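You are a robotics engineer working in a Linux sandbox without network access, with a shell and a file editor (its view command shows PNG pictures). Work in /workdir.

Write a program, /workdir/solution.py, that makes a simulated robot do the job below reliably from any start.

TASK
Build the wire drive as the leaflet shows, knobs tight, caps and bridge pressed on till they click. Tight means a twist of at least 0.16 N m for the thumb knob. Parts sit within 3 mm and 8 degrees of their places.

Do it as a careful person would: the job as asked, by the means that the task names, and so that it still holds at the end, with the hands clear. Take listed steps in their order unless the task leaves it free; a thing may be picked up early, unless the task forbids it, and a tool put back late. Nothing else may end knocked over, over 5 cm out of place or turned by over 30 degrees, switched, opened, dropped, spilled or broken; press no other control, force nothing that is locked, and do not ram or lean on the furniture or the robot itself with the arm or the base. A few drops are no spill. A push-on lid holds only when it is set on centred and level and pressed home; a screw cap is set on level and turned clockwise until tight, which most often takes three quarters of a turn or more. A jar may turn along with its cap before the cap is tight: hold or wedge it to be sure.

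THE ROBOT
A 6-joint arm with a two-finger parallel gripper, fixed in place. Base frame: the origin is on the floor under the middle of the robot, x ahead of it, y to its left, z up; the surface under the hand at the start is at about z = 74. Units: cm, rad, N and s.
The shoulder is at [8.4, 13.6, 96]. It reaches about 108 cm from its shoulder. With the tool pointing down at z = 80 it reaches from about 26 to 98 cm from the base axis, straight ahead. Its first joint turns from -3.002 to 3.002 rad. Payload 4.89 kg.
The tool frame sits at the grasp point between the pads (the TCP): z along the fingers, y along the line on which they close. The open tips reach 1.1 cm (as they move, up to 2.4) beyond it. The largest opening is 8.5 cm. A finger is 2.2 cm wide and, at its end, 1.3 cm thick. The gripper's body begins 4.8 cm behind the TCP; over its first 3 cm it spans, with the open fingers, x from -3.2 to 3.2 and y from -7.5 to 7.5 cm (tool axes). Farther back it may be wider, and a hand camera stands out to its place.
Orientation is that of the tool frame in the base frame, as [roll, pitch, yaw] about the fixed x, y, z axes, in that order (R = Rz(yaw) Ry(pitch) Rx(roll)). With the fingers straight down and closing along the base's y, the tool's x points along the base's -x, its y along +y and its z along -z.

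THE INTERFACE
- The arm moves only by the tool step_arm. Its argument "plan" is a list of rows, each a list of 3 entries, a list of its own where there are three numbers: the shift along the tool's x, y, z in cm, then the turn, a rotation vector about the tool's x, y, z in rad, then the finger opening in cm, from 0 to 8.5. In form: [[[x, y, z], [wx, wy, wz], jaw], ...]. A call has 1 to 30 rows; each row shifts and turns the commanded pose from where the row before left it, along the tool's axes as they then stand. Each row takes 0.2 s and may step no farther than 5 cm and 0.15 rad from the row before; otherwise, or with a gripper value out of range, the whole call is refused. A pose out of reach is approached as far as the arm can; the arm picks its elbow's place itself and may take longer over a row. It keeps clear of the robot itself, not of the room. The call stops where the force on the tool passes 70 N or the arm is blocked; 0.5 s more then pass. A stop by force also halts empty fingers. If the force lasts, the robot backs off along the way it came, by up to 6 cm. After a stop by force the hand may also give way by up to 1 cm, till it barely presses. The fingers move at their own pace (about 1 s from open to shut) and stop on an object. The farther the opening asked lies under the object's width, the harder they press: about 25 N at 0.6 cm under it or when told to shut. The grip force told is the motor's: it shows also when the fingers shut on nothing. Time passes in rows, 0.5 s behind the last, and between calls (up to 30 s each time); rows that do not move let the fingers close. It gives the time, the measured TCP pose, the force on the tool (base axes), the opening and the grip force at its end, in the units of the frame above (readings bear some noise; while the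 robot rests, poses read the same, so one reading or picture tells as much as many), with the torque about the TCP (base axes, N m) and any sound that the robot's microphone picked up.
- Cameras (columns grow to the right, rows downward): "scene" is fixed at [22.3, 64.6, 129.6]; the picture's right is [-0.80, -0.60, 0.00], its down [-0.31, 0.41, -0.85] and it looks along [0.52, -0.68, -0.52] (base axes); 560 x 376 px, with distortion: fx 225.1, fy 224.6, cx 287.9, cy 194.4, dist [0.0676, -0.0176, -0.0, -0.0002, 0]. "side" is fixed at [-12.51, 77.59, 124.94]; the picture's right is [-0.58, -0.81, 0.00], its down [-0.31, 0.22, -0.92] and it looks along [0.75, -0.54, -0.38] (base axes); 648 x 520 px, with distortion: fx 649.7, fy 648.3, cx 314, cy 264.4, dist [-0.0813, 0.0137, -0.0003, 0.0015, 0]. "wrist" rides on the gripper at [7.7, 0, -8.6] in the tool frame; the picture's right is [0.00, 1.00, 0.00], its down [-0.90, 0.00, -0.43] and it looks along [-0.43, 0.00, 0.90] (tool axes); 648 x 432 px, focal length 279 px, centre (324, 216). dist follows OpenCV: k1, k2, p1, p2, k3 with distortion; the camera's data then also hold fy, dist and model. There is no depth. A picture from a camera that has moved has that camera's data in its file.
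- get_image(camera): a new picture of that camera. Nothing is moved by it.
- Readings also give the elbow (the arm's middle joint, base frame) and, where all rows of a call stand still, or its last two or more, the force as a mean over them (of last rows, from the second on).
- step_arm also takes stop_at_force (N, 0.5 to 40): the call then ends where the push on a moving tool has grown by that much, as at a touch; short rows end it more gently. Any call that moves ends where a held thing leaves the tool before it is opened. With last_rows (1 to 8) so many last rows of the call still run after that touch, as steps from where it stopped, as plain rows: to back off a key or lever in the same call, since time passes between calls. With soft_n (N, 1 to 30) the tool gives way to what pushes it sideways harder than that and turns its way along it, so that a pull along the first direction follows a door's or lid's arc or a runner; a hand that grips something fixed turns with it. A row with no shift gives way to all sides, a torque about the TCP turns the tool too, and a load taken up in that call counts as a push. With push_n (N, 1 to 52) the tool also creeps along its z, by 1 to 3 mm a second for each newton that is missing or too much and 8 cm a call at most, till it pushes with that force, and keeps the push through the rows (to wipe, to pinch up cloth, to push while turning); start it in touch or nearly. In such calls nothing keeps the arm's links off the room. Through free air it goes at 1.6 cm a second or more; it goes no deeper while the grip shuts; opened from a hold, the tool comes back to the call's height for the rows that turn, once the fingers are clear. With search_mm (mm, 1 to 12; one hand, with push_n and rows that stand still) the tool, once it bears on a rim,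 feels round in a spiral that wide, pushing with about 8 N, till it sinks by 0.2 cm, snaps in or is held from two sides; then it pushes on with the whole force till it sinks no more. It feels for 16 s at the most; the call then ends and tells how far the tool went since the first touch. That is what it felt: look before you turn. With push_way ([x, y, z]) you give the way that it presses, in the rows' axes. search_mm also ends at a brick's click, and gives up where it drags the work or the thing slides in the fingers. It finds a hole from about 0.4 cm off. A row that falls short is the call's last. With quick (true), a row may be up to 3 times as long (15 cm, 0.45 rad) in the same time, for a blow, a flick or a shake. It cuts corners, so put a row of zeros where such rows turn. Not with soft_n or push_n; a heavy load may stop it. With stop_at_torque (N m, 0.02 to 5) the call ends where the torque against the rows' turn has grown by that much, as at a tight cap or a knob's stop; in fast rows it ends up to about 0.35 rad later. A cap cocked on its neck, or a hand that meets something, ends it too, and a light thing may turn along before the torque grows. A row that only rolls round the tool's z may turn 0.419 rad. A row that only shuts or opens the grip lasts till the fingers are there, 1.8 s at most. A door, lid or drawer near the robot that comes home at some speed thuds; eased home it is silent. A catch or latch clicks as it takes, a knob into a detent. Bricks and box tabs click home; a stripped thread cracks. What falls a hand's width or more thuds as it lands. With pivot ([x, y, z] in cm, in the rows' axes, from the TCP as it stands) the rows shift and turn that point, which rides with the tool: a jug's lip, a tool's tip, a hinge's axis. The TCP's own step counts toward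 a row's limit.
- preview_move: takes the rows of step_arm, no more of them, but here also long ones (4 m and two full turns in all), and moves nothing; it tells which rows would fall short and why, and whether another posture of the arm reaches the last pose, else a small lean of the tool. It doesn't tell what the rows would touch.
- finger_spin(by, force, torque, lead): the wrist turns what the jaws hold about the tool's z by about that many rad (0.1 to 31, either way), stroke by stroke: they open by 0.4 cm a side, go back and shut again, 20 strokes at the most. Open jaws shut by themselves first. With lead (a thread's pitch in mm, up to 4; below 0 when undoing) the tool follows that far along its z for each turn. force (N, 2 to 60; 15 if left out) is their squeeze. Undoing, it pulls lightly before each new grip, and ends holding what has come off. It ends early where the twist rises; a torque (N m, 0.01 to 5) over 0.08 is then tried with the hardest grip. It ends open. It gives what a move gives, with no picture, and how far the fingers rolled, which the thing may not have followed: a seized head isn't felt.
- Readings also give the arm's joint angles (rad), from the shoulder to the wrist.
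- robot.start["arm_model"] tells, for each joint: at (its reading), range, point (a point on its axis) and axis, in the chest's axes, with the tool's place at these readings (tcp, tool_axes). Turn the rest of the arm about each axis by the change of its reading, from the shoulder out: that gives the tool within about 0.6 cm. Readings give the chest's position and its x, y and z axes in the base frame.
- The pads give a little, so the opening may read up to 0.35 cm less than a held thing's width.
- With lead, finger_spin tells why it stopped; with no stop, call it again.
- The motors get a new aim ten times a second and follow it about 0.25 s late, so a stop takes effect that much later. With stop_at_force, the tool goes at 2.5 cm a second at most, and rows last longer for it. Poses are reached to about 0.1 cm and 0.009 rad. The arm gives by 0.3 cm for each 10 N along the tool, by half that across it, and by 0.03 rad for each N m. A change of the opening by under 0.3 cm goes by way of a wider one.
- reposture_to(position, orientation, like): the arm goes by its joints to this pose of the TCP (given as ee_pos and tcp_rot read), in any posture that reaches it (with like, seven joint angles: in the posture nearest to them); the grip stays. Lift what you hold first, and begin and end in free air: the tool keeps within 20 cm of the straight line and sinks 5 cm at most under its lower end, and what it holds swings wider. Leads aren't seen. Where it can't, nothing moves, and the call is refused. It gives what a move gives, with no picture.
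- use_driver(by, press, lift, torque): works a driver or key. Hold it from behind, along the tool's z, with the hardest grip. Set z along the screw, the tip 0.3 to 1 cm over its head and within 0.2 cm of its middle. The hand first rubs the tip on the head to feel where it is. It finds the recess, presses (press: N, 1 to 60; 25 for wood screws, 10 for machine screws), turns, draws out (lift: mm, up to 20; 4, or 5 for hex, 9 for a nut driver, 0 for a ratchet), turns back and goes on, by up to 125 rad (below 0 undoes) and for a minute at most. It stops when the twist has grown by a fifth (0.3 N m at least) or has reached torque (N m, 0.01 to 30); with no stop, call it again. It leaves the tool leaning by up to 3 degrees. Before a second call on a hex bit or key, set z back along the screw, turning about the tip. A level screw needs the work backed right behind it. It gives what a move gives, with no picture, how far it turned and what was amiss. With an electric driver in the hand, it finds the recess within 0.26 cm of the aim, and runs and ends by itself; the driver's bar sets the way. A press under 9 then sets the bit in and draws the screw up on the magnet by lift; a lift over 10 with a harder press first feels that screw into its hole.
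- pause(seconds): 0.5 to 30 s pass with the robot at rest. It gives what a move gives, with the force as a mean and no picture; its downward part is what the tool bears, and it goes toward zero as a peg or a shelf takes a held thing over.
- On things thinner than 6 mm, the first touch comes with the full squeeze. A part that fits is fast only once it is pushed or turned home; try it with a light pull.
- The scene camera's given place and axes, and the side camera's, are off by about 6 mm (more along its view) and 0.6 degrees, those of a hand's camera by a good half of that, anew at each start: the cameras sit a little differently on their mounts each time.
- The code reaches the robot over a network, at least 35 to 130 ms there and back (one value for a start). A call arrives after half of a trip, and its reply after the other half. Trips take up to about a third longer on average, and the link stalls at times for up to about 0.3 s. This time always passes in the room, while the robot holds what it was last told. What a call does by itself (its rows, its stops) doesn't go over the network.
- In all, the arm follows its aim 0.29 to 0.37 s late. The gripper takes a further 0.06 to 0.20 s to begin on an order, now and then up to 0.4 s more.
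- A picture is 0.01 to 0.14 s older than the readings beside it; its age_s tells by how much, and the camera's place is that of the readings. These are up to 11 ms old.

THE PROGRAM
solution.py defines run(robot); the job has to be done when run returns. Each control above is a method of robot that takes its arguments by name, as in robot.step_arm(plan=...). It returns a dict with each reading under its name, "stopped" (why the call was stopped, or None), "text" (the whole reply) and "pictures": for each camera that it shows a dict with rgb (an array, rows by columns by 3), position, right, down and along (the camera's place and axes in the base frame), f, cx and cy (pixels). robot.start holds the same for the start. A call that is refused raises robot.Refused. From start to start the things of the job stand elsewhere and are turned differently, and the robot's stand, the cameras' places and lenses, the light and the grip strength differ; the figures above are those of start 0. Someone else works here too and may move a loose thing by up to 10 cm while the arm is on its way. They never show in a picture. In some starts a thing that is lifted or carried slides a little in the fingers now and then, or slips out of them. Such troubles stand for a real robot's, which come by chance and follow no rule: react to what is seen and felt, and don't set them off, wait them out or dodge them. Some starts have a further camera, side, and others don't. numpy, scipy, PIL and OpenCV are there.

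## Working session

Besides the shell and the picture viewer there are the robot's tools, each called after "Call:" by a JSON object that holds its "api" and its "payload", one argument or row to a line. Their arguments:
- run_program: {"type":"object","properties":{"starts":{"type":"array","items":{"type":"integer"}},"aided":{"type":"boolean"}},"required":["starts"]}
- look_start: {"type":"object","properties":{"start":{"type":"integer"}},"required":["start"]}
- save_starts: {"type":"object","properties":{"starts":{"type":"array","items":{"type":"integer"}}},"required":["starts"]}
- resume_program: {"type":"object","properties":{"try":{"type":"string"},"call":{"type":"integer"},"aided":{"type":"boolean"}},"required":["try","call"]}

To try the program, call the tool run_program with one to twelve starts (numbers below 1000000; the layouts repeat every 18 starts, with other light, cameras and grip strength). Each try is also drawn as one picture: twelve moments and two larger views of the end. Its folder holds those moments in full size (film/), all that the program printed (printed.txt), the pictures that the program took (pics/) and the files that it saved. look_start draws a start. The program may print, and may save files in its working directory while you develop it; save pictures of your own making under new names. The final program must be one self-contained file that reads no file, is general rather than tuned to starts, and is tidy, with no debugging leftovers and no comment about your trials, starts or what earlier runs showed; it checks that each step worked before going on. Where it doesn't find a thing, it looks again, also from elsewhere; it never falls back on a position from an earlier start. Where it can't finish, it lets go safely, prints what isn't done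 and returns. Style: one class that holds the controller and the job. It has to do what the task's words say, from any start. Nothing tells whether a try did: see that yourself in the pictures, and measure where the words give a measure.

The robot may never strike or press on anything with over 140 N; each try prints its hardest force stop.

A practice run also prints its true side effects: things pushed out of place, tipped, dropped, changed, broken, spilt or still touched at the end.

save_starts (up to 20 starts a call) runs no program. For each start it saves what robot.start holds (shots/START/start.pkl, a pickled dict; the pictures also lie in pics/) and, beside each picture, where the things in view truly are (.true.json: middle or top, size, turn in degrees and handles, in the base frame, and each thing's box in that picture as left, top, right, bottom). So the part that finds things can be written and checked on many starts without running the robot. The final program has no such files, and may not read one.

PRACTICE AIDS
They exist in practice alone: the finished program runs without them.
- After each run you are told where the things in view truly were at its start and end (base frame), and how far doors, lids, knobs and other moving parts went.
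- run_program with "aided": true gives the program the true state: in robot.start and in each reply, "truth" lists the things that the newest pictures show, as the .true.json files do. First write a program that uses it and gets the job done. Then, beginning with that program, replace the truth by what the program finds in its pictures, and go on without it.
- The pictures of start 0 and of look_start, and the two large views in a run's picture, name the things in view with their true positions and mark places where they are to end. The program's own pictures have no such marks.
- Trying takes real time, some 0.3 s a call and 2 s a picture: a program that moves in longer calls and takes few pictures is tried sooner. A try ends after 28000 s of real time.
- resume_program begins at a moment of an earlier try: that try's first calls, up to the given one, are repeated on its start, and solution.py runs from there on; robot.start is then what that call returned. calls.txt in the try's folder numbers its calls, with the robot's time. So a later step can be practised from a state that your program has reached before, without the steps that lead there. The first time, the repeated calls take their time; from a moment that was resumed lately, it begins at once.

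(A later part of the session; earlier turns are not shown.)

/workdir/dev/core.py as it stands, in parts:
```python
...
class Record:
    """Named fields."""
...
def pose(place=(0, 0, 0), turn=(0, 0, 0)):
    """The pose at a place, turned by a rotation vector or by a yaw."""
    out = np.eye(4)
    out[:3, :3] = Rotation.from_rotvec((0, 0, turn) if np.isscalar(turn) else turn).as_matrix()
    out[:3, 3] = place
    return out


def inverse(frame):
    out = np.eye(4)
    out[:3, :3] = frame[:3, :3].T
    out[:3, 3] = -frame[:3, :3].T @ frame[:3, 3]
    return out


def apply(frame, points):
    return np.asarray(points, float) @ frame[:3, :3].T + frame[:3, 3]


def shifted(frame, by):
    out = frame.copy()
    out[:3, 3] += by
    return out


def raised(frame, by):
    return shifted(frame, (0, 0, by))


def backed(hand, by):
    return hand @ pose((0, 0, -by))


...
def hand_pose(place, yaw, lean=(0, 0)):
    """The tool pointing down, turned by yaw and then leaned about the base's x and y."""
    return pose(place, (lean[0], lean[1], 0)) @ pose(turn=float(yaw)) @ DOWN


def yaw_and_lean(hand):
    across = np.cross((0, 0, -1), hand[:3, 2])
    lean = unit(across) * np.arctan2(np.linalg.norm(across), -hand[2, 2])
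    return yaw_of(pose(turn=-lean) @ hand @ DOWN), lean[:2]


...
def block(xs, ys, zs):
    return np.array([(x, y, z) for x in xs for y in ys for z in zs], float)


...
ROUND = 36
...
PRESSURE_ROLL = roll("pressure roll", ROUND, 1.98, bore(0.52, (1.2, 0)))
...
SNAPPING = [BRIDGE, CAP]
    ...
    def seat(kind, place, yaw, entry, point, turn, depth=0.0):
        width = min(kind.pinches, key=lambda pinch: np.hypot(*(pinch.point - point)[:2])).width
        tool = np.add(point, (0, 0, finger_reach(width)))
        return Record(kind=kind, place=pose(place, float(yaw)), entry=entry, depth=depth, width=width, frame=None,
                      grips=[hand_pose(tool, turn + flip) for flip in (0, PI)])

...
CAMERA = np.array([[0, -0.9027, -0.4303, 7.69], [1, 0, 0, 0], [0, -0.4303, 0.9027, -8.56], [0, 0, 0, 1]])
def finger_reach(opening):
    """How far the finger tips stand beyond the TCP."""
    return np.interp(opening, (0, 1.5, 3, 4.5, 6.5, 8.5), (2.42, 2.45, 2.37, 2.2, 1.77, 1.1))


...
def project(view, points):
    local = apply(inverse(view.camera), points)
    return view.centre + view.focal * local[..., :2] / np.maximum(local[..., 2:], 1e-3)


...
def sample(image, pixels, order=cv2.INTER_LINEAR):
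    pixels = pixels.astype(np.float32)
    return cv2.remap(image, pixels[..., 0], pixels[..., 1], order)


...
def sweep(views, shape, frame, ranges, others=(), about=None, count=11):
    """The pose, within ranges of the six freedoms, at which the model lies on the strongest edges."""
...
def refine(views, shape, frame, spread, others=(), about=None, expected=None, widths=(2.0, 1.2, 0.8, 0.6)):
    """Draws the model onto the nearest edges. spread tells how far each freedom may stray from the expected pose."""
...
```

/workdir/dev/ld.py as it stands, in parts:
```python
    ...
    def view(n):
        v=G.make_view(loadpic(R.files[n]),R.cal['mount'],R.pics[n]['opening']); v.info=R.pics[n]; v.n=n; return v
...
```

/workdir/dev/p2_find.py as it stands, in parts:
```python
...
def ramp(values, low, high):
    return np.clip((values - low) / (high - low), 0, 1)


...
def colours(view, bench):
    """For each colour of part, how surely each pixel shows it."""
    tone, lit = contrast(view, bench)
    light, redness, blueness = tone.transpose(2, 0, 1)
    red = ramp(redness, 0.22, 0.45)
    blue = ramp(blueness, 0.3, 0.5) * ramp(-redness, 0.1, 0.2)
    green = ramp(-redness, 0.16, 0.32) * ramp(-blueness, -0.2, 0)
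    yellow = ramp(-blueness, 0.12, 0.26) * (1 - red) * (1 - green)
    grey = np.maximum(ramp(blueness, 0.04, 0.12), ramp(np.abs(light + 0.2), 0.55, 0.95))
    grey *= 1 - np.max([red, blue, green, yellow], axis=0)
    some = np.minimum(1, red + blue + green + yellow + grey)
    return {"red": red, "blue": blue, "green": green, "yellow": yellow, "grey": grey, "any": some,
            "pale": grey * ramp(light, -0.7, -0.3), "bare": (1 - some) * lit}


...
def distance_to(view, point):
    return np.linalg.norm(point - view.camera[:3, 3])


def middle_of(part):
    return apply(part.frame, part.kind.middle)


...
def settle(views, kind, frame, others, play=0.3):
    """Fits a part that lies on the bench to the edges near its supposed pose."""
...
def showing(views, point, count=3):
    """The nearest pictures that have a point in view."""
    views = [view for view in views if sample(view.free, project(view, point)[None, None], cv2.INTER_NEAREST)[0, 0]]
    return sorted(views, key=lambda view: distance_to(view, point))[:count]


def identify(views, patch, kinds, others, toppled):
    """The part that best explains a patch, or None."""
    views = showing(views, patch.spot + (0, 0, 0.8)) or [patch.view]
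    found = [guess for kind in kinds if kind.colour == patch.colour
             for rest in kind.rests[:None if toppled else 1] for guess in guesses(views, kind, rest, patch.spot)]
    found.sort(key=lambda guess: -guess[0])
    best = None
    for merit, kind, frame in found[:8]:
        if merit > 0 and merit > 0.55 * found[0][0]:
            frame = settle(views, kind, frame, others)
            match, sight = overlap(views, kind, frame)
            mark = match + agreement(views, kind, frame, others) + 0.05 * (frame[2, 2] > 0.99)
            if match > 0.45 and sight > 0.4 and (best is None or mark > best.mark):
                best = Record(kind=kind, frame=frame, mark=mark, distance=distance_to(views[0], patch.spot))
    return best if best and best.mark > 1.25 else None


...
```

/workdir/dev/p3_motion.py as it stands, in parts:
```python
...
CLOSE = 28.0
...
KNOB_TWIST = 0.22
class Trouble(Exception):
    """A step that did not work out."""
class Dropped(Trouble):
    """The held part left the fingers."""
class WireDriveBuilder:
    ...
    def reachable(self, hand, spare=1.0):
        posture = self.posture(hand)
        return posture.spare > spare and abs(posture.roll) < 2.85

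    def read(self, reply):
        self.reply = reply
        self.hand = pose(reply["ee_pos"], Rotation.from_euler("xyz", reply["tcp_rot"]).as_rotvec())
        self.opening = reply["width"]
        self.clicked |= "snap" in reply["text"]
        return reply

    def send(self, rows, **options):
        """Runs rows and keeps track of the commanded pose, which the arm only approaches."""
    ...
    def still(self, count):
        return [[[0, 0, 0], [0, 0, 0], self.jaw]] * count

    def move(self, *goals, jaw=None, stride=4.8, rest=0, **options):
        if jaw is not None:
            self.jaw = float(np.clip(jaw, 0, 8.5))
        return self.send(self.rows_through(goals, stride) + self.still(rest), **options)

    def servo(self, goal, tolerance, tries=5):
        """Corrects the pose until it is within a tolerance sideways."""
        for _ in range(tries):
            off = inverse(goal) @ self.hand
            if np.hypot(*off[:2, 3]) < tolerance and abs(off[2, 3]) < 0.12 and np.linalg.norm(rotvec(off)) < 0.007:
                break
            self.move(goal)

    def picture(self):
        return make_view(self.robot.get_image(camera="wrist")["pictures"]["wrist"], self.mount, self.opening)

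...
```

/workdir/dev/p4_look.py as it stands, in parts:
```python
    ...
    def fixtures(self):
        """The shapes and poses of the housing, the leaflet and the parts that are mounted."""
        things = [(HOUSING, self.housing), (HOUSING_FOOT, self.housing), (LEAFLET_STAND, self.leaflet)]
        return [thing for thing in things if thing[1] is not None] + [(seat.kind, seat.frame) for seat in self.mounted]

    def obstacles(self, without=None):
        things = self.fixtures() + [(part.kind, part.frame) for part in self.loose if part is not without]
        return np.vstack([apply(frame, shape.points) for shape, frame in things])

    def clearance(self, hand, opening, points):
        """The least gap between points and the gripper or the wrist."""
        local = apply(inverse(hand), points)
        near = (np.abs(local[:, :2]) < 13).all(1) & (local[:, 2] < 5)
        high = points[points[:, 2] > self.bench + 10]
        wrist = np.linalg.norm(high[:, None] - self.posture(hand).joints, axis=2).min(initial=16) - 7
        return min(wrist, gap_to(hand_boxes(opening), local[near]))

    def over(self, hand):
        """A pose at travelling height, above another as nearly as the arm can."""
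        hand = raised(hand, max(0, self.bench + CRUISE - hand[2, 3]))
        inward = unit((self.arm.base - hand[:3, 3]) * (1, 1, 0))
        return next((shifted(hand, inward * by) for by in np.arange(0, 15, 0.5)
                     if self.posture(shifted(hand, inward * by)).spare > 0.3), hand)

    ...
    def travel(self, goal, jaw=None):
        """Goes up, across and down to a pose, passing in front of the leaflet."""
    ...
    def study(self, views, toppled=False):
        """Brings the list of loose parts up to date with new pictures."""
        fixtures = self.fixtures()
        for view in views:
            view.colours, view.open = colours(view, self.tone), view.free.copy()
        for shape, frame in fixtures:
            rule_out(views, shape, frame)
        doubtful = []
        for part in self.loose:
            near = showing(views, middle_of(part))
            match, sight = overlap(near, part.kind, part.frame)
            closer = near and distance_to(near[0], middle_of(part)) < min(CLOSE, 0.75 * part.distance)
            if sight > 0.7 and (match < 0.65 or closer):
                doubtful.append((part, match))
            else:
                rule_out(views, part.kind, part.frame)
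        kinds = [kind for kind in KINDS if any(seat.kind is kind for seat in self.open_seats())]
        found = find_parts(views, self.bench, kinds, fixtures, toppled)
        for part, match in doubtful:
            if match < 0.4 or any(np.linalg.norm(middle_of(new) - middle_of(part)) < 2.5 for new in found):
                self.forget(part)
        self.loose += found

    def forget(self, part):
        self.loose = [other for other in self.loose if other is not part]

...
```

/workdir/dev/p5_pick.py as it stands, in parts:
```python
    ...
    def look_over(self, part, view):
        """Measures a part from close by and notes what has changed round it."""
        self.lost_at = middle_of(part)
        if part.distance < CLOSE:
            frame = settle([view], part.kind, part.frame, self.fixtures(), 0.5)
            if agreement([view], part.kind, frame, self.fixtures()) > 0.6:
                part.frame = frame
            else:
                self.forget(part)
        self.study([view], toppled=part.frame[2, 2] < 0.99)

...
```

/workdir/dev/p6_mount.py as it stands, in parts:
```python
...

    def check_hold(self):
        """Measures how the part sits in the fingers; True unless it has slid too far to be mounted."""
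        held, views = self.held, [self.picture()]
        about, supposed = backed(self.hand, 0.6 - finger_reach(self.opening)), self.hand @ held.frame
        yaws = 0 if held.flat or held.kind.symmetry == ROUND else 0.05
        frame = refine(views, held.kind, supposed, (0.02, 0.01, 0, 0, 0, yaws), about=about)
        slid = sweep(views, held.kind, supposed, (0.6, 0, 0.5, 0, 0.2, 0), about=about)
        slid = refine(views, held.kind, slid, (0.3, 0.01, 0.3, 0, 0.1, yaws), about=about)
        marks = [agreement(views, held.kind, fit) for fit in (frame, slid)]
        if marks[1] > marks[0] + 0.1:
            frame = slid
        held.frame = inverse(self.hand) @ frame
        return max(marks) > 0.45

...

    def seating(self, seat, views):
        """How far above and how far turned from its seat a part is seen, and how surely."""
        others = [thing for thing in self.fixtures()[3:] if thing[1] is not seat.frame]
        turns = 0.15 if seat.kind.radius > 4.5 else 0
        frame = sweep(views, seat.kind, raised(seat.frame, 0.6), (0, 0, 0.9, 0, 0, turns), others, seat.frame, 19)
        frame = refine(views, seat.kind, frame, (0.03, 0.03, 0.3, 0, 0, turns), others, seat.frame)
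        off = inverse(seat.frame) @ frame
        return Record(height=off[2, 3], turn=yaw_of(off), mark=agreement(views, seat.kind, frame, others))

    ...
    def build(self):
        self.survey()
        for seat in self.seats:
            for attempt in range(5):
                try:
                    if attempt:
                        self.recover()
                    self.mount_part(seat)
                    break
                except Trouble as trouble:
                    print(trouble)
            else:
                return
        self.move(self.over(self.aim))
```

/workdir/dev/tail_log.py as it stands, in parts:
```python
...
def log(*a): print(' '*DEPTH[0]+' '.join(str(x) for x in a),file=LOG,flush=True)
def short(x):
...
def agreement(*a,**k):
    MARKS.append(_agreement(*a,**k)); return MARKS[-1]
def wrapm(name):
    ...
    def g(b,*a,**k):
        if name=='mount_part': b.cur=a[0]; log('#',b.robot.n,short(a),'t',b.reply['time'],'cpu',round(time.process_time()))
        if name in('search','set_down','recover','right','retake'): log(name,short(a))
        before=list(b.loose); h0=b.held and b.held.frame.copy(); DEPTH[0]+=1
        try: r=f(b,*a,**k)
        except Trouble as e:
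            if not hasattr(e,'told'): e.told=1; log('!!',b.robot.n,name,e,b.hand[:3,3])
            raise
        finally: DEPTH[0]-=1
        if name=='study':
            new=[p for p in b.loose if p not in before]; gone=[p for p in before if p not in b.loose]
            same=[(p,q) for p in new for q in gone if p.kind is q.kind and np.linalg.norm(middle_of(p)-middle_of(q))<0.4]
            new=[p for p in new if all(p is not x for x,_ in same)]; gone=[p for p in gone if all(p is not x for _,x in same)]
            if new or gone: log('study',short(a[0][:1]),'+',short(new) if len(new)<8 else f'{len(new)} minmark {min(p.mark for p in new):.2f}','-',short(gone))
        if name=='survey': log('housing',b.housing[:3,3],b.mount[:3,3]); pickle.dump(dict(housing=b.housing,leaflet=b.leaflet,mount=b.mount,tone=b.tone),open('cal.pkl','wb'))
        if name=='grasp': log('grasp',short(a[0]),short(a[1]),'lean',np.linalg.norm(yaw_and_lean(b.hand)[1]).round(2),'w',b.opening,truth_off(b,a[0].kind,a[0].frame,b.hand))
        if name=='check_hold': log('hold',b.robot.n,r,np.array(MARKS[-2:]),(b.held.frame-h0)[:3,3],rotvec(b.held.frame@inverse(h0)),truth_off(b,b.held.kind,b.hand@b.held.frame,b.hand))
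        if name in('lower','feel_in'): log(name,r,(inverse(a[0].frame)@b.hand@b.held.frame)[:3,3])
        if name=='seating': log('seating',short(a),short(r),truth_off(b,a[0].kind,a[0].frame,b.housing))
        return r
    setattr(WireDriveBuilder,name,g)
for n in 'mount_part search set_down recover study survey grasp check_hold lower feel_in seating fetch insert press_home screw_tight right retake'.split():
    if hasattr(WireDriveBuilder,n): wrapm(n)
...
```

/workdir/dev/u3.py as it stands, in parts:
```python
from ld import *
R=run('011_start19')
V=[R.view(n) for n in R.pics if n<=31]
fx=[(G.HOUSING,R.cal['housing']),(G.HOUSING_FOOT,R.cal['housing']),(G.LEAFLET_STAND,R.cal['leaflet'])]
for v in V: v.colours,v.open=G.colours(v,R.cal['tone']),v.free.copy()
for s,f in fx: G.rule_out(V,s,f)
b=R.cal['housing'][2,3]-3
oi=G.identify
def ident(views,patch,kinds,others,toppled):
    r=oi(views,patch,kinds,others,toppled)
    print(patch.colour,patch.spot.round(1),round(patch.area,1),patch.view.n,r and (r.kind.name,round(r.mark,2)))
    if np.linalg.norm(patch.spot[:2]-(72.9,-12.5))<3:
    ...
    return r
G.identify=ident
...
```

View /workdir/a.png

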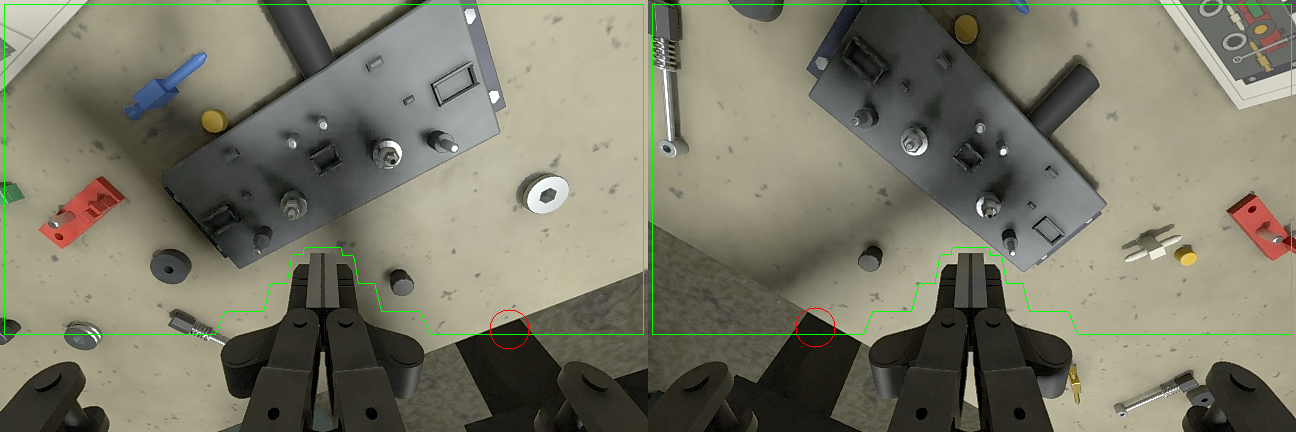

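```bash
cd /workdir/dev; python - <<'E'
import re
def sub(f,a,b):
    s=open(f).read(); assert s.count(a)==1,(f,a,s.count(a)); open(f,'w').write(s.replace(a,b))
sub('p2_find.py','''    grey = np.maximum(ramp(blueness, 0.04, 0.12), ramp(np.abs(light + 0.2), 0.55, 0.95))''',
'''    grey = np.maximum(ramp(blueness + 0.15 * ramp(light, 0.1, 1), 0.04, 0.12), ramp(np.abs(light + 0.2), 0.55, 0.95))''')
sub('p2_find.py','''    """The nearest pictures that have a point in view."""
    views = [view for view in views if sample(view.free, project(view, point)[None, None], cv2.INTER_NEAREST)[0, 0]]
    return sorted(views, key=lambda view: distance_to(view, point))[:count]''',
'''    """The pictures that show a point from nearest and most steeply."""
    views = [view for view in views if sample(view.free, project(view, point)[None, None], cv2.INTER_NEAREST)[0, 0]]
    return sorted(views, key=lambda view: distance_to(view, point) ** 3 / (view.camera[2, 3] - point[2]) ** 2)[:count]''')
sub('p2_find.py','''match > 0.45 and sight > 0.4 and''','''match > 0.45 and sight > 0.6 and''')
sub('p4_look.py','''            if sight > 0.7 and (match < 0.65 or closer):
                doubtful.append((part, match))''','''            if sight > 0.7 and (match < 0.65 or closer):
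                doubtful.append((part, near))''')
sub('p4_look.py','''        for part, match in doubtful:
            if match < 0.4 or any(np.linalg.norm(middle_of(new) - middle_of(part)) < 2.5 for new in found):
                self.forget(part)
        self.loose += found
''','''        for part, near in doubtful:
            if any(np.linalg.norm(middle_of(new) - middle_of(part)) < 2.5 for new in found):
                self.forget(part)
            else:
                self.remeasure(part, near)
        self.loose += found

    def remeasure(self, part, views):
        """Fits a known part to the edges in new pictures, or forgets it if it is no longer there."""
        frame = settle(views, part.kind, part.frame, self.fixtures(), 0.5)
        distance = distance_to(views[0], middle_of(part))
        if agreement(views, part.kind, frame, self.fixtures()) < 0.55:
            self.forget(part)
        elif distance < max(CLOSE, part.distance):
            part.frame, part.distance = frame, distance
''')
sub('p5_pick.py','''            frame = settle([view], part.kind, part.frame, self.fixtures(), 0.5)
            if agreement([view], part.kind, frame, self.fixtures()) > 0.6:
                part.frame = frame
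            else:
                self.forget(part)
''','''            self.remeasure(part, [view])
''')
s=open('p6_mount.py').read()
a=s.index('    def check_hold'); b=s.index('    def seating')
s=s[:a]+'''    def checking_pose(self, hand):
        """A pose near another, turned the same way, from which the held part shows against the bare bench."""
        points, eye = self.obstacles()[::3], Record(camera=CAMERA, focal=279, centre=0)
        pixels = project(eye, apply(self.held.frame, self.held.kind.corners))
        low, high = pixels.min(0) - 10, pixels.max(0) + 10

        def cost(moved):
            if not self.reachable(moved) or self.clearance(moved, self.opening, points) < 2:
                return np.inf
            behind = project(eye, apply(inverse(moved), points))
            return np.linalg.norm(moved[:2, 3] - hand[:2, 3]) + 2 * np.sqrt(((behind > low) & (behind < high)).all(1).sum())

        offsets = block(np.arange(-18, 13, 3), np.arange(-18, 19, 3), (0,))
        return min((shifted(self.over(hand), offset) for offset in offsets), key=cost)

    def check_hold(self):
        """Measures how the part sits in the fingers; True unless it has slid too far to be mounted."""
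        held, views = self.held, [self.picture()]
        about, supposed = backed(self.hand, 0.6 - finger_reach(self.opening)), self.hand @ held.frame
        yaws = 0 if held.flat or held.kind.symmetry == ROUND else 0.05
        frame = refine(views, held.kind, supposed, (0.02, 0.01, 0, 0, 0, yaws), about=about)
        slid = sweep(views, held.kind, supposed, (0.6, 0, 0.5, 0, 0.2, 0), about=about)
        slid = refine(views, held.kind, slid, (0.3, 0.01, 0.3, 0, 0.1, yaws), about=about)
        marks = [agreement(views, held.kind, fit) for fit in (frame, slid)]
        if marks[1] > marks[0] + 0.17:
            frame = slid
        held.frame = inverse(self.hand) @ frame
        return max(marks) > 0.45

    def height(self, seat):
        """How high the held part stands over its seat."""
        return (inverse(seat.frame) @ self.hand @ self.held.frame)[2, 3]

    def is_down(self, seat):
        return self.clicked or self.height(seat) < seat.depth + 0.17

    def descend(self, seat, force):
        stop = seat.depth if seat.kind is PRESSURE_ROLL else seat.depth - 0.4
        self.move(raised(self.aim, stop - self.height(seat)), stride=0.25, stop_at_force=force)

    def twist(self, seat, angle):
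        """Turns the held part slowly about its own z while pressing it down lightly."""
        count = round(abs(angle) * seat.kind.radius / 0.035)
        axis = self.held.frame[:3, 2]
        self.read(self.robot.step_arm(plan=[[[0, 0, 0], (axis * angle / count).tolist(), self.jaw]] * count,
                                      push_n=4, pivot=self.held.frame[:3, 3].tolist()))
        self.aim = self.hand.copy()

    def lower(self, seat):
        """Lowers the held part onto its seat, feeling for the way where it meets a rim; True once it is down."""
        self.servo(raised(seat.frame @ inverse(self.held.frame), seat.entry + 0.25), 0.05)
        self.descend(seat, 8)
        if not self.is_down(seat) and self.height(seat) > seat.entry - 0.25:
            self.send(self.still(3), push_n=8, search_mm=3)
        if seat.kind.symmetry < ROUND and seat.kind not in SNAPPING and self.height(seat) < seat.entry + 0.2:
            for angle in np.array((0.25, -0.5)) / seat.kind.radius * (1 if seat.place[0, 3] > 0 else -1):
                if not self.is_down(seat):
                    self.twist(seat, angle)
        if not self.is_down(seat):
            self.descend(seat, 12)
        return self.is_down(seat) or seat.kind in SNAPPING and self.height(seat) < seat.entry - 0.25

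    def insert(self, seat):
        self.clicked = False
        for _ in range(3):
            self.travel(self.checking_pose(seat.frame @ inverse(self.held.frame)))
            if not self.check_hold():
                break
            self.travel(raised(seat.frame @ inverse(self.held.frame), seat.entry + 1))
            if self.lower(seat):
                return
            self.move(raised(self.aim, seat.entry + 1 - self.height(seat)), stride=0.6, rest=1)
        raise Trouble(f"the {seat.kind.name} did not go onto its seat")

    def press_home(self, seat):
        for force in (10, 14, 18):
            if self.clicked:
                return
            self.send(self.still(5), push_n=force)
        if not self.clicked:
            raise Trouble(f"the {seat.kind.name} did not click")

    def screw_tight(self, seat):
        place, self.held = apply(seat.frame, (0, 0, inverse(self.held.frame)[2, 3] + 0.4)), None
        for _ in range(5):
            stop = self.read(self.robot.finger_spin(by=20, force=15, torque=KNOB_TWIST, lead=1))["stopped"] or ""
            self.aim, self.jaw = self.hand.copy(), seat.width + 1.2
            if "twist" in stop:
                return
            if self.opening < seat.width - 0.6:
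                self.lost_at = place
                raise Dropped("the thumb knob left its stud")
            self.servo(hand_pose(place, yaw_and_lean(self.hand)[0]), 0.08)
        raise Trouble("the thumb knob did not come tight")

'''+s[b:]
open('p6_mount.py','w').write(s)
sub('p3_motion.py','''                break
            self.move(goal)
''','''                break
            self.move(goal, stop_at_force=12)
''')
sub('tail_log.py',"        if name in('lower','feel_in'):","        if name=='grasp': b.picture()\n        if name in('lower','twist'):")
sub('tail_log.py',"lower feel_in seating","lower twist seating")
sub('tail_log.py',"if hasattr(e,'told')" if False else "log('!!',b.robot.n,name,e,b.hand[:3,3])","log('!!',b.robot.n,name,e,b.hand[:3,3],'t',b.reply['time'],b.reply['stopped'])")
sub('tail_log.py',"        if name in('search',","        if name=='lower': b.picture()\n        if name in('search',")
sub('tail_log.py',"log('grasp',short(a[0])","log('grasp t',b.reply['time'],short(a[0])")
sub('p6_mount.py','''            for attempt in range(5):''','''            for attempt in range(3):''')
E
bash mk.sh tail_log.py; sed -i 's/^sheet.*//' u3.py; python u3.py | grep -v None
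```

```text
yellow [74.  17.1 73.9] 3.8 31 ('yellow cap', np.float64(1.86))
blue [78.2 19.1 73.9] 9.2 31 ('inlet guide', np.float64(1.88))
red [73.7 34.2 73.9] 20.7 25 ('left red arm', np.float64(1.84))
yellow [ 75.  -17.1  73.9] 3.6 27 ('yellow cap', np.float64(1.84))
green [78.7 38.5 73.9] 1.9 31 ('green bridge', np.float64(1.9))
yellow [ 52.5 -24.7  73.9] 7.2 15 ('outlet guide', np.float64(1.72))
red [ 83.  -20.4  73.9] 30.3 3 ('right red arm', np.float64(1.9))
grey [52.5 -6.5 73.9] 7.6 23 ('drive roll', np.float64(1.7))
grey [49.7  9.9 73.9] 6.7 19 ('thumb knob', np.float64(1.73))
grey [64.3 31.1 73.9] 10.9 25 ('pressure roll', np.float64(1.9))
grey [ 73.8 -11.4  73.9] 1.0 27 ('middle guide', np.float64(1.51))
    [5, 3, 17] 179.43199157714844 [ 72.923 -12.45   73.932] (np.float64(0.6150104650400516), np.float64(1.0)) 0.8456273593928954
    [5, 3, 17] -202.8289337158203 [ 73.006 -12.269  73.932] (np.float64(0.30279284867704814), np.float64(1.0)) 0.3399076032298762
grey [57.6 35.7 73.9] 5.8 25 ('tensioner', np.float64(1.6))
grey [62.  48.5 73.9] 11.8 9 ('drive roll', np.float64(1.7))
grey [ 62.6 -38.2  73.9] 6.6 3 ('tensioner', np.float64(1.6))
grey [ 63.3 -43.8  73.9] 13.4 3 ('pressure roll', np.float64(1.89))
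grey [68.2 55.9 73.9] 5.9 9 ('thumb knob', np.float64(1.73))
grey [35.2  9.1 73.9] 9.5 21 ('pressure roll', np.float64(1.4))
```

Call:
{"api": "run_program", "payload": {
  "starts": [20,21,22,23],
  "aided": true
}}

```text
start 20: the program ran to its end; ended at 965 s after 428 calls; force stops 0; side effects: none; picture: runs/012_start20/film.png
truly, at the start (base frame, cm): inlet guide middle [49.9, 43.8, 75.3], turned 174.0 degrees; middle guide middle [72.0, -18.3, 75.3], turned 119.0 degrees; outlet guide middle [83.5, 19.9, 75.3], turned -104.0 degrees; drive roll middle [76.1, 64.9, 74.6], turned -108.0 degrees; left red arm middle [69.0, 43.9, 75.7], turned 140.0 degrees; pressure roll middle [76.4, 33.0, 74.6], turned -30.0 degrees; tensioner middle [92.0, 46.6, 74.9], turned -74.0 degrees; drive roll middle [59.4, 4.9, 74.6], turned -20.0 degrees; right red arm middle [78.0, -0.6, 75.7], turned -100.0 degrees; pressure roll middle [58.9, -5.4, 74.6], turned 11.0 degrees; tensioner middle [55.0, -15.8, 74.9], turned -43.0 degrees; thumb knob middle [83.5, 57.1, 75.0], turned 14.0 degrees; yellow cap middle [76.9, 47.4, 74.6], turned 158.0 degrees; thumb knob middle [77.4, 7.9, 75.0], turned 68.0 degrees; yellow cap middle [63.2, -31.5, 74.6], turned -116.0 degrees; green bridge middle [47.9, 52.8, 74.8], turned 95.0 degrees
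truly, at the end (base frame, cm): inlet guide middle [66.7, 29.9, 78.3], turned -90.0 degrees; middle guide middle [66.7, 20.0, 78.3], turned 90.0 degrees; outlet guide middle [66.7, 10.1, 78.3], turned 90.0 degrees; drive roll middle [64.6, 15.5, 78.6], turned 150.0 degrees; left red arm middle [69.2, 25.0, 78.7], turned -89.0 degrees; pressure roll middle [68.7, 24.5, 78.6], turned -81.0 degrees; tensioner middle [69.3, 11.4, 79.6], turned -89.0 degrees; drive roll middle [64.7, 24.5, 78.6], turned 30.0 degrees; right red arm middle [69.2, 15.0, 78.7], turned -90.0 degrees; pressure roll middle [68.8, 15.5, 78.6], turned 130.0 degrees; tensioner middle [69.3, 28.6, 79.6], turned -90.0 degrees; thumb knob middle [64.7, 15.5, 80.2], turned -32.0 degrees; yellow cap middle [68.7, 24.5, 79.9], turned -142.0 degrees; thumb knob middle [64.7, 24.5, 80.2], turned 137.0 degrees; yellow cap middle [68.8, 15.5, 79.9], turned -146.0 degrees; green bridge middle [69.5, 20.0, 79.7], turned 90.0 degrees
the fingers did not close on the drive roll

start 21: the program ran to its end; ended at 1000 s after 431 calls; force stops 0; side effects: none; picture: runs/012_start21/film.png
truly, at the start (base frame, cm): inlet guide middle [86.7, 52.0, 75.3], turned -95.0 degrees; middle guide middle [87.1, -38.1, 75.3], turned 143.0 degrees; outlet guide middle [70.3, -50.7, 75.3], turned -79.0 degrees; drive roll middle [67.2, 31.5, 74.6], turned 146.0 degrees; left red arm middle [80.4, 46.2, 75.7], turned 86.0 degrees; pressure roll middle [58.5, 20.2, 74.6], turned -178.0 degrees; tensioner middle [62.3, 49.2, 74.9], turned -107.0 degrees; drive roll middle [81.0, 12.8, 74.6], turned -121.0 degrees; right red arm middle [94.8, -31.2, 75.7], turned 12.0 degrees; pressure roll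 middle [75.9, -28.2, 74.6], turned 56.0 degrees; tensioner middle [67.6, -35.0, 74.9], turned 153.0 degrees; thumb knob middle [86.8, 4.7, 75.0], turned -136.0 degrees; yellow cap middle [89.4, 15.6, 74.6], turned 156.0 degrees; thumb knob middle [66.9, -13.5, 75.0], turned -55.0 degrees; yellow cap middle [83.0, -8.8, 74.6], turned 22.0 degrees; green bridge middle [98.3, 37.0, 74.8], turned -177.0 degrees
truly, at the end (base frame, cm): inlet guide middle [71.7, 14.9, 78.3], turned -90.0 degrees; middle guide middle [71.7, 5.0, 78.3], turned 90.0 degrees; outlet guide middle [71.7, -4.9, 78.3], turned 90.0 degrees; drive roll middle [69.7, 0.5, 78.6], turned 149.0 degrees; left red arm middle [74.3, 10.0, 78.7], turned -90.0 degrees; pressure roll middle [73.8, 9.5, 78.6], turned 133.0 degrees; tensioner middle [74.3, -3.6, 79.6], turned -91.0 degrees; drive roll middle [69.6, 9.5, 78.6], turned 149.0 degrees; right red arm middle [74.2, 0.0, 78.7], turned -89.0 degrees; pressure roll middle [73.8, 0.5, 78.6], turned 14.0 degrees; tensioner middle [74.3, 13.7, 79.6], turned -89.0 degrees; thumb knob middle [69.7, 0.5, 80.2], turned -133.0 degrees; yellow cap middle [73.8, 0.5, 79.9], turned 76.0 degrees; thumb knob middle [69.7, 9.5, 80.2], turned 40.0 degrees; yellow cap middle [73.8, 9.5, 79.9], turned 112.0 degrees; green bridge middle [74.5, 5.0, 79.7], turned 90.0 degrees

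start 22: the program ran to its end; ended at 761 s after 296 calls; force stops 0; side effects: none; picture: runs/012_start22/film.png
truly, at the start (base frame, cm): inlet guide middle [41.5, 23.4, 75.3], turned 123.0 degrees; middle guide middle [69.8, 6.4, 75.3], turned 54.0 degrees; outlet guide middle [72.5, -32.8, 75.3], turned -5.0 degrees; drive roll middle [46.9, 40.2, 74.6], turned 169.0 degrees; left red arm middle [66.8, 17.6, 75.7], turned -110.0 degrees; pressure roll middle [62.2, 38.7, 74.6], turned 179.0 degrees; tensioner middle [43.2, 65.5, 74.9], turned 90.0 degrees; drive roll middle [56.1, -16.0, 74.6], turned -76.0 degrees; right red arm middle [79.3, -22.8, 75.7], turned -64.0 degrees; pressure roll middle [69.5, -9.5, 74.6], turned 80.0 degrees; tensioner middle [56.1, -30.3, 74.9], turned 169.0 degrees; thumb knob middle [49.9, 14.1, 75.0], turned -108.0 degrees; yellow cap middle [51.7, 37.6, 74.6], turned 95.0 degrees; thumb knob middle [61.8, -13.1, 75.0], turned 159.0 degrees; yellow cap middle [47.0, 3.4, 74.6], turned -166.0 degrees; green bridge middle [64.8, 30.8, 74.8], turned -75.0 degrees
truly, at the end (base frame, cm): inlet guide middle [56.7, 19.9, 78.3], turned -90.0 degrees; middle guide middle [58.0, 10.0, 78.1], turned 90.0 degrees; outlet guide middle [56.7, 0.1, 78.3], turned 90.0 degrees; drive roll middle [54.6, 5.5, 78.6], turned 144.0 degrees; left red arm middle [66.8, 17.6, 75.7], turned -110.0 degrees; pressure roll middle [62.2, 38.7, 74.6], turned 179.0 degrees; tensioner middle [43.2, 65.5, 74.9], turned 90.0 degrees; drive roll middle [54.6, 14.5, 78.6], turned -28.0 degrees; right red arm middle [79.3, -22.8, 75.7], turned -64.0 degrees; pressure roll middle [69.5, -9.5, 74.6], turned 80.0 degrees;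 tensioner middle [56.1, -30.3, 74.9], turned 169.0 degrees; thumb knob middle [51.5, 9.5, 78.2], turned 23.0 degrees; yellow cap middle [51.7, 37.6, 74.6], turned 95.0 degrees; thumb knob middle [54.7, 14.5, 80.2], turned 70.0 degrees; yellow cap middle [47.0, 3.4, 74.6], turned -166.0 degrees; green bridge middle [64.8, 30.8, 74.8], turned -75.0 degrees
the thumb knob left its stud
no thumb knob was found
no thumb knob was found

start 23: the program ran to its end; ended at 872 s after 341 calls; force stops 0; side effects: drive bridge is still touched; picture: runs/012_start23/film.png
truly, at the start (base frame, cm): inlet guide middle [77.6, 49.5, 75.3], turned 178.0 degrees; middle guide middle [64.0, 7.4, 75.3], turned 52.0 degrees; outlet guide middle [70.2, 16.8, 75.3], turned 115.0 degrees; drive roll middle [63.1, 54.9, 74.6], turned 158.0 degrees; left red arm middle [68.1, 77.3, 75.7], turned 152.0 degrees; pressure roll middle [57.0, 77.2, 74.6], turned 108.0 degrees; tensioner middle [59.5, 66.2, 74.9], turned 44.0 degrees; drive roll middle [54.2, 32.0, 74.6], turned -79.0 degrees; right red arm middle [72.8, 5.5, 75.7], turned -36.0 degrees; pressure roll middle [49.7, 16.9, 74.6], turned -64.0 degrees; tensioner middle [52.2, 2.4, 74.9], turned -146.0 degrees; thumb knob middle [78.0, 67.4, 75.0], turned -73.0 degrees; yellow cap middle [68.7, 29.9, 74.6], turned 104.0 degrees; thumb knob middle [51.7, 24.5, 75.0], turned -163.0 degrees; yellow cap middle [49.4, -13.5, 74.6], turned -24.0 degrees; green bridge middle [73.0, 37.1, 74.8], turned 104.0 degrees
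truly, at the end (base frame, cm): inlet guide middle [61.7, 34.9, 78.3], turned -90.0 degrees; middle guide middle [60.0, 25.4, 78.0], turned 45.0 degrees; outlet guide middle [61.7, 15.1, 78.3], turned 90.0 degrees; drive roll middle [59.7, 29.5, 78.6], turned 154.0 degrees; left red arm middle [64.1, 30.0, 78.7], turned -89.0 degrees; pressure roll middle [57.0, 77.2, 74.6], turned 108.0 degrees; tensioner middle [59.5, 66.2, 74.9], turned 44.0 degrees; drive roll middle [59.7, 20.5, 78.6], turned -150.0 degrees; right red arm middle [64.2, 20.0, 78.7], turned -90.0 degrees; pressure roll middle [49.7, 16.9, 74.6], turned -64.0 degrees; tensioner middle [52.2, 2.4, 74.9], turned -146.0 degrees; thumb knob middle [59.7, 20.5, 80.2], turned -119.0 degrees; thumb knob middle [59.7, 29.5, 80.2], turned -96.0 degrees; yellow cap middle [49.4, -13.5, 74.6], turned -24.0 degrees; green bridge middle [64.5, 25.0, 80.0], turned 90.0 degrees; leaflet middle [91.0, 25.2, 87.3], turned -91.0 degrees
the green bridge did not click
the green bridge did not click
the green bridge did not click
```

```bash
cd /workdir; cat > dev/ev.sh <<'E'
#!/bin/bash
# ev.sh run : only the eventful lines
for d in /workdir/runs/$1*; do echo "== $d"; awk '
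/^#/{h=$0;next}
/!!|search|study|twist [TN]|push_n|lower False|hold.*False|END|Traceback|Error|right |retake|set_down|force on the tool/{ if(h!=""){print h;h=""} print }' $d/log.txt | grep -v 'minmark' | sed -e 's/stopped in row [0-9]*: //; s/; the commanded pose.*//; s/step_arm //' | cut -c1-${2:-170}; done
E
chmod +x dev/ev.sh; dev/ev.sh 012
```

```text
== /workdir/runs/012_start20
# 31 [<inlet guide -11.2>] t 54.3 cpu 42
   . 46 {'push_n': 8, 'search_mm': 3} [-0.05 -0.11  0.02] F [2.6, 0.1, 0.7] w 1.23 it sank and bears again, or is held from two sides
# 95 [<drive roll -4.5>] t 178.3 cpu 48
   !! 102 grasp the fingers did not close on the drive roll [59.43  4.75 76.56] t 189.5 None
# 103 [<drive roll -4.5>] t 191.0 cpu 49
  study [pic105] + [<drive roll [54.8  8.8 74.5] up1.0 m1.60>] - []
# 127 [<drive roll 4.5>] t 219.8 cpu 51
  set_down [[0. 0. 0.]]
# 186 [<thumb knob 4.5>] t 458.5 cpu 57
  set_down [[0. 0. 0.]]
# 249 [<right red arm 1.3>] t 700.2 cpu 63
  grasp t 711.8 <right red arm [78.  -1.  74.7] up1.0 m1.88> {opening=2.38 mark=2.40 width=0.98} lean 0.0 w 1.01 TRUE[ 0.04  0.04 -0.08] yaw-0 tilt0
 seating [<right red arm 1.3> [pic272]] {height=0.01 turn=0.01 mark=0.81} TRUE[-0.05 -0.02  0.08] yaw0 tilt0
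# 311 [<pressure roll 4.5>] t 782.0 cpu 71
   . 329 {'push_n': 8, 'search_mm': 3} [ 0.01 -0.1   0.9 ] F [-2.7, -1.8, 8.0] w 3.96  ['the tool went since the first touch: [-0.14, -0.06, 0.0]']
# 352 [<yellow cap 4.5>] t 853.4 cpu 74
   . 369 {'push_n': 8, 'search_mm': 3} [ 0.06 -0.11  0.15] F [0.1, -0.4, -0.1] w 1.88 it sank and bears again, or is held from two sides
# 373 [<tensioner -8.6>] t 881.6 cpu 75
   . 388 {'push_n': 8, 'search_mm': 3} [-0.1   0.02  0.04] F [0.2, 0.0, 1.1] w 1.67 it sank and bears again, or is held from two sides
# 392 [<tensioner 8.6>] t 911.5 cpu 77
  set_down [[-7.1  0.   0. ]]
   . 423 {'push_n': 8, 'search_mm': 3} [-0.08  0.03  0.04] F [0.1, 0.7, -0.2] w 1.67 it sank and bears again, or is held from two sides
END 16 t 965.0 cpu 82
== /workdir/runs/012_start21
# 31 [<inlet guide -11.2>] t 55.7 cpu 37
  set_down [[-0.5  0.   0. ]]
   . 58 {'push_n': 8, 'search_mm': 3} [ 0.04 -0.07 -0.02] F [2.1, -0.5, 1.3] w 1.19 it sank and bears again, or is held from two sides
# 62 [<middle guide 0.0>] t 134.8 cpu 40
   . 81 {'push_n': 8, 'search_mm': 3} [-0.01 -0.1  -0.01] F [0.2, 0.2, 0.4] w 1.19 it sank and bears again, or is held from two sides
# 149 [<thumb knob -4.5>] t 264.7 cpu 48
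  study [pic151] + [<thumb knob [ 71.  -16.9  75.1] up1.0 m1.71>] - [<thumb knob [ 66.9 -13.5  75.1] up1.0 m1.74>]
   . 167 {'push_n': 8, 'search_mm': 3} [-0.02 -0.06  0.61] F [1.0, 2.7, 0.6] w 2.46 it sank and bears again, or is held from two sides
# 228 [<right red arm 1.3>] t 700.3 cpu 54
  grasp t 714.2 <right red arm [ 95.2 -31.   74.7] up1.0 m1.88> {opening=2.38 mark=2.76 width=0.98} lean 0.2 w 0.99 TRUE[-0.01 -0.04 -0.02] yaw-1 tilt0
  set_down [[-4.1  0.2  0. ]]
  grasp t 736.0 <right red arm [ 84.  -22.   74.7] up1.0 m1.89> {opening=2.38 mark=2.30 width=0.98} lean 0.0 w 1.0 TRUE[-0.01 -0.02 -0.02] yaw-1 tilt0
   . 256 {'push_n': 8, 'search_mm': 3} [-0.09 -0.01 -0.01] F [0.1, 1.2, 0.4] w 1.0 it sank and bears again, or is held from two sides
 seating [<right red arm 1.3> [pic260]] {height=-0.06 turn=-0.00 mark=0.84} TRUE[-0.02  0.02  0.02] yaw-1 tilt0
# 260 [<green bridge 0.0>] t 754.9 cpu 59
  set_down [[0. 0. 0.]]
  . 288 {'push_n': 10} [-0.13  0.05  0.84] F [-1.5, 0.6, 8.2] w 4.18  
  . 289 {'push_n': 14} [-0.04  0.22 -0.13] F [3.7, -1.7, 2.5] w 4.18  
  . 290 {'push_n': 18} [ 0.    0.28 -0.3 ] F [-1.6, -0.9, 18.1] w 4.18  ['heard: snap']
# 385 [<tensioner -8.6>] t 931.9 cpu 71
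    . 404 {'push_n': 4, 'pivot': [0.21180708108924762, -0.00711301912709672, 3.080499064719561]} [ 0.12 -0.08  1.56] F [1.5, 2.1, 3.4] w 1.68  
   twist None [ 0.12 -0.08  1.56]
    . 405 {'push_n': 4, 'pivot': [0.21180708108924762, -0.00711301912709672, 3.080499064719561]} [ 0.09 -0.05  1.25] F [2.2, 3.6, 1.5] w 1.68  
   twist None [ 0.09 -0.05  1.25]
# 410 [<tensioner 8.6>] t 969.6 cpu 72
END 16 t 999.6 cpu 74
== /workdir/runs/012_start22
# 50 [<middle guide 0.0>] t 104.5 cpu 35
  set_down [[0. 0. 0.]]
# 139 [<thumb knob -4.5>] t 234.9 cpu 50
   . 158 {'push_n': 8, 'search_mm': 3} [-0.01 -0.13  0.98] F [0.8, 1.3, 0.9] w 2.47 it sank and bears again, or is held from two sides
  lower False [-0.01 -0.13  0.98]
# 179 [<thumb knob 4.5>] t 474.9 cpu 53
  set_down [[0. 0. 0.]]
   . 205 {'push_n': 8, 'search_mm': 3} [-0.02 -0.18  0.91] F [1.5, -0.7, 0.6] w 2.46 it sank and bears again, or is held from two sides
  lower False [-0.02 -0.17  0.9 ]
   . 214 {'push_n': 8, 'search_mm': 3} [-0.03 -0.09  0.92] F [0.4, 0.7, -0.7] w 2.46 it sank and bears again, or is held from two sides
  lower False [-0.03 -0.09  0.92]
   . 223 {'push_n': 8, 'search_mm': 3} [ 0.14 -1.08  0.73] F [-0.4, 0.5, 0.9] w 2.46 it sank and bears again, or is held from two sides
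  !! 224 screw_tight the thumb knob left its stud [55.52  5.83 82.6 ] t 591.9 the grip shut on nothing
# 225 [<thumb knob 4.5>] t 593.4 cpu 77
  search [thumb knob]
   !! 265 search no thumb knob was found [ 68.31 -39.99 107.17] t 695.9 None
# 266 [<thumb knob 4.5>] t 708.1 cpu 131
  search [thumb knob]
   !! 296 search no thumb knob was found [ 68.36 -39.74 106.86] t 760.6 None
END 6 t 760.6 cpu 157
== /workdir/runs/012_start23
# 67 [<outlet guide 11.2>] t 132.0 cpu 40
   . 87 {'push_n': 8, 'search_mm': 3} [0.06 0.17 0.3 ] F [0.7, 0.3, 0.7] w 1.2 it sank and bears again, or is held from two sides
    . 88 {'push_n': 4, 'pivot': [0.011539767253662347, -0.0027048653252421673, 3.4611217154156435]} [0.07 0.13 0.29] F [1.0, 0.0, 2.8] w 1.2  
   twist None [0.07 0.13 0.29]
    . 89 {'push_n': 4, 'pivot': [0.011539767253662347, -0.0027048653252421673, 3.4611217154156435]} [0.05 0.11 0.29] F [0.8, -0.2, 3.3] w 1.2  
   twist None [0.05 0.11 0.29]
  lower False [0.05 0.09 0.25]
# 122 [<drive roll 4.5>] t 207.1 cpu 44
  set_down [[0. 0. 0.]]
# 153 [<thumb knob -4.5>] t 258.9 cpu 52
   . 167 {'push_n': 8, 'search_mm': 3} [ 0.03 -0.11  0.86] F [1.2, 0.4, -0.9] w 2.48 it sank and bears again, or is held from two sides
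  lower False [ 0.03 -0.1   0.86]
# 189 [<thumb knob 4.5>] t 477.3 cpu 54
  set_down [[0. 0. 0.]]
# 223 [<left red arm -1.3>] t 691.3 cpu 58
  set_down [[4.1 0.2 0. ]]
   . 250 {'push_n': 8, 'search_mm': 3} [ 0.03 -0.03 -0.  ] F [-0.3, 0.8, 0.5] w 1.0 it sank and bears again, or is held from two sides
# 254 [<right red arm 1.3>] t 753.2 cpu 63
  grasp t 762.7 <right red arm [73.2  5.3 74.7] up1.0 m1.77> {opening=2.38 mark=2.34 width=0.98} lean 0.0 w 1.0 TRUE[ 0.03  0.04 -0.07] yaw-1 tilt0
 seating [<right red arm 1.3> [pic272]] {height=-0.02 turn=0.00 mark=0.77} TRUE[ 0.   -0.04  0.07] yaw-0 tilt0
# 272 [<green bridge 0.0>] t 779.3 cpu 64
  . 289 {'push_n': 10} [-0.09  0.05  0.82] F [-0.4, -0.5, 8.8] w 4.19  
  . 290 {'push_n': 14} [-0.12  0.09  0.81] F [-2.4, -1.4, 12.4] w 4.19  
  . 291 {'push_n': 18} [-0.02  0.22 -0.02] F [6.0, -3.0, 1.5] w 4.19  
  !! 291 press_home the green bridge did not click [64.63 25.02 81.78] t 803.6 None
 set_down [[0. 0. 0.]]
# 296 [<green bridge 0.0>] t 812.6 cpu 66
  . 315 {'push_n': 10} [0.04 0.05 0.69] F [-3.4, -1.2, 10.1] w 4.21  
  . 316 {'push_n': 14} [0.01 0.09 0.7 ] F [-2.6, 0.4, 13.2] w 4.21  
  . 317 {'push_n': 18} [-0.    0.14  0.68] F [-3.0, -0.1, 17.9] w 4.21  
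  !! 317 press_home the green bridge did not click [64.05 25.   82.54] t 838.7 None
 set_down [[0. 0. 0.]]
# 322 [<green bridge 0.0>] t 847.7 cpu 67
  . 339 {'push_n': 10} [0.08 0.05 0.83] F [-1.8, -0.2, 9.7] w 4.18  
  . 340 {'push_n': 14} [0.05 0.08 0.81] F [-1.8, -0.6, 13.4] w 4.18  
  . 341 {'push_n': 18} [0.05 0.22 0.01] F [5.9, 1.2, 1.6] w 4.18  
  !! 341 press_home the green bridge did not click [64.51 24.94 81.85] t 872.1 None
END 9 t 872.1 cpu 68
```

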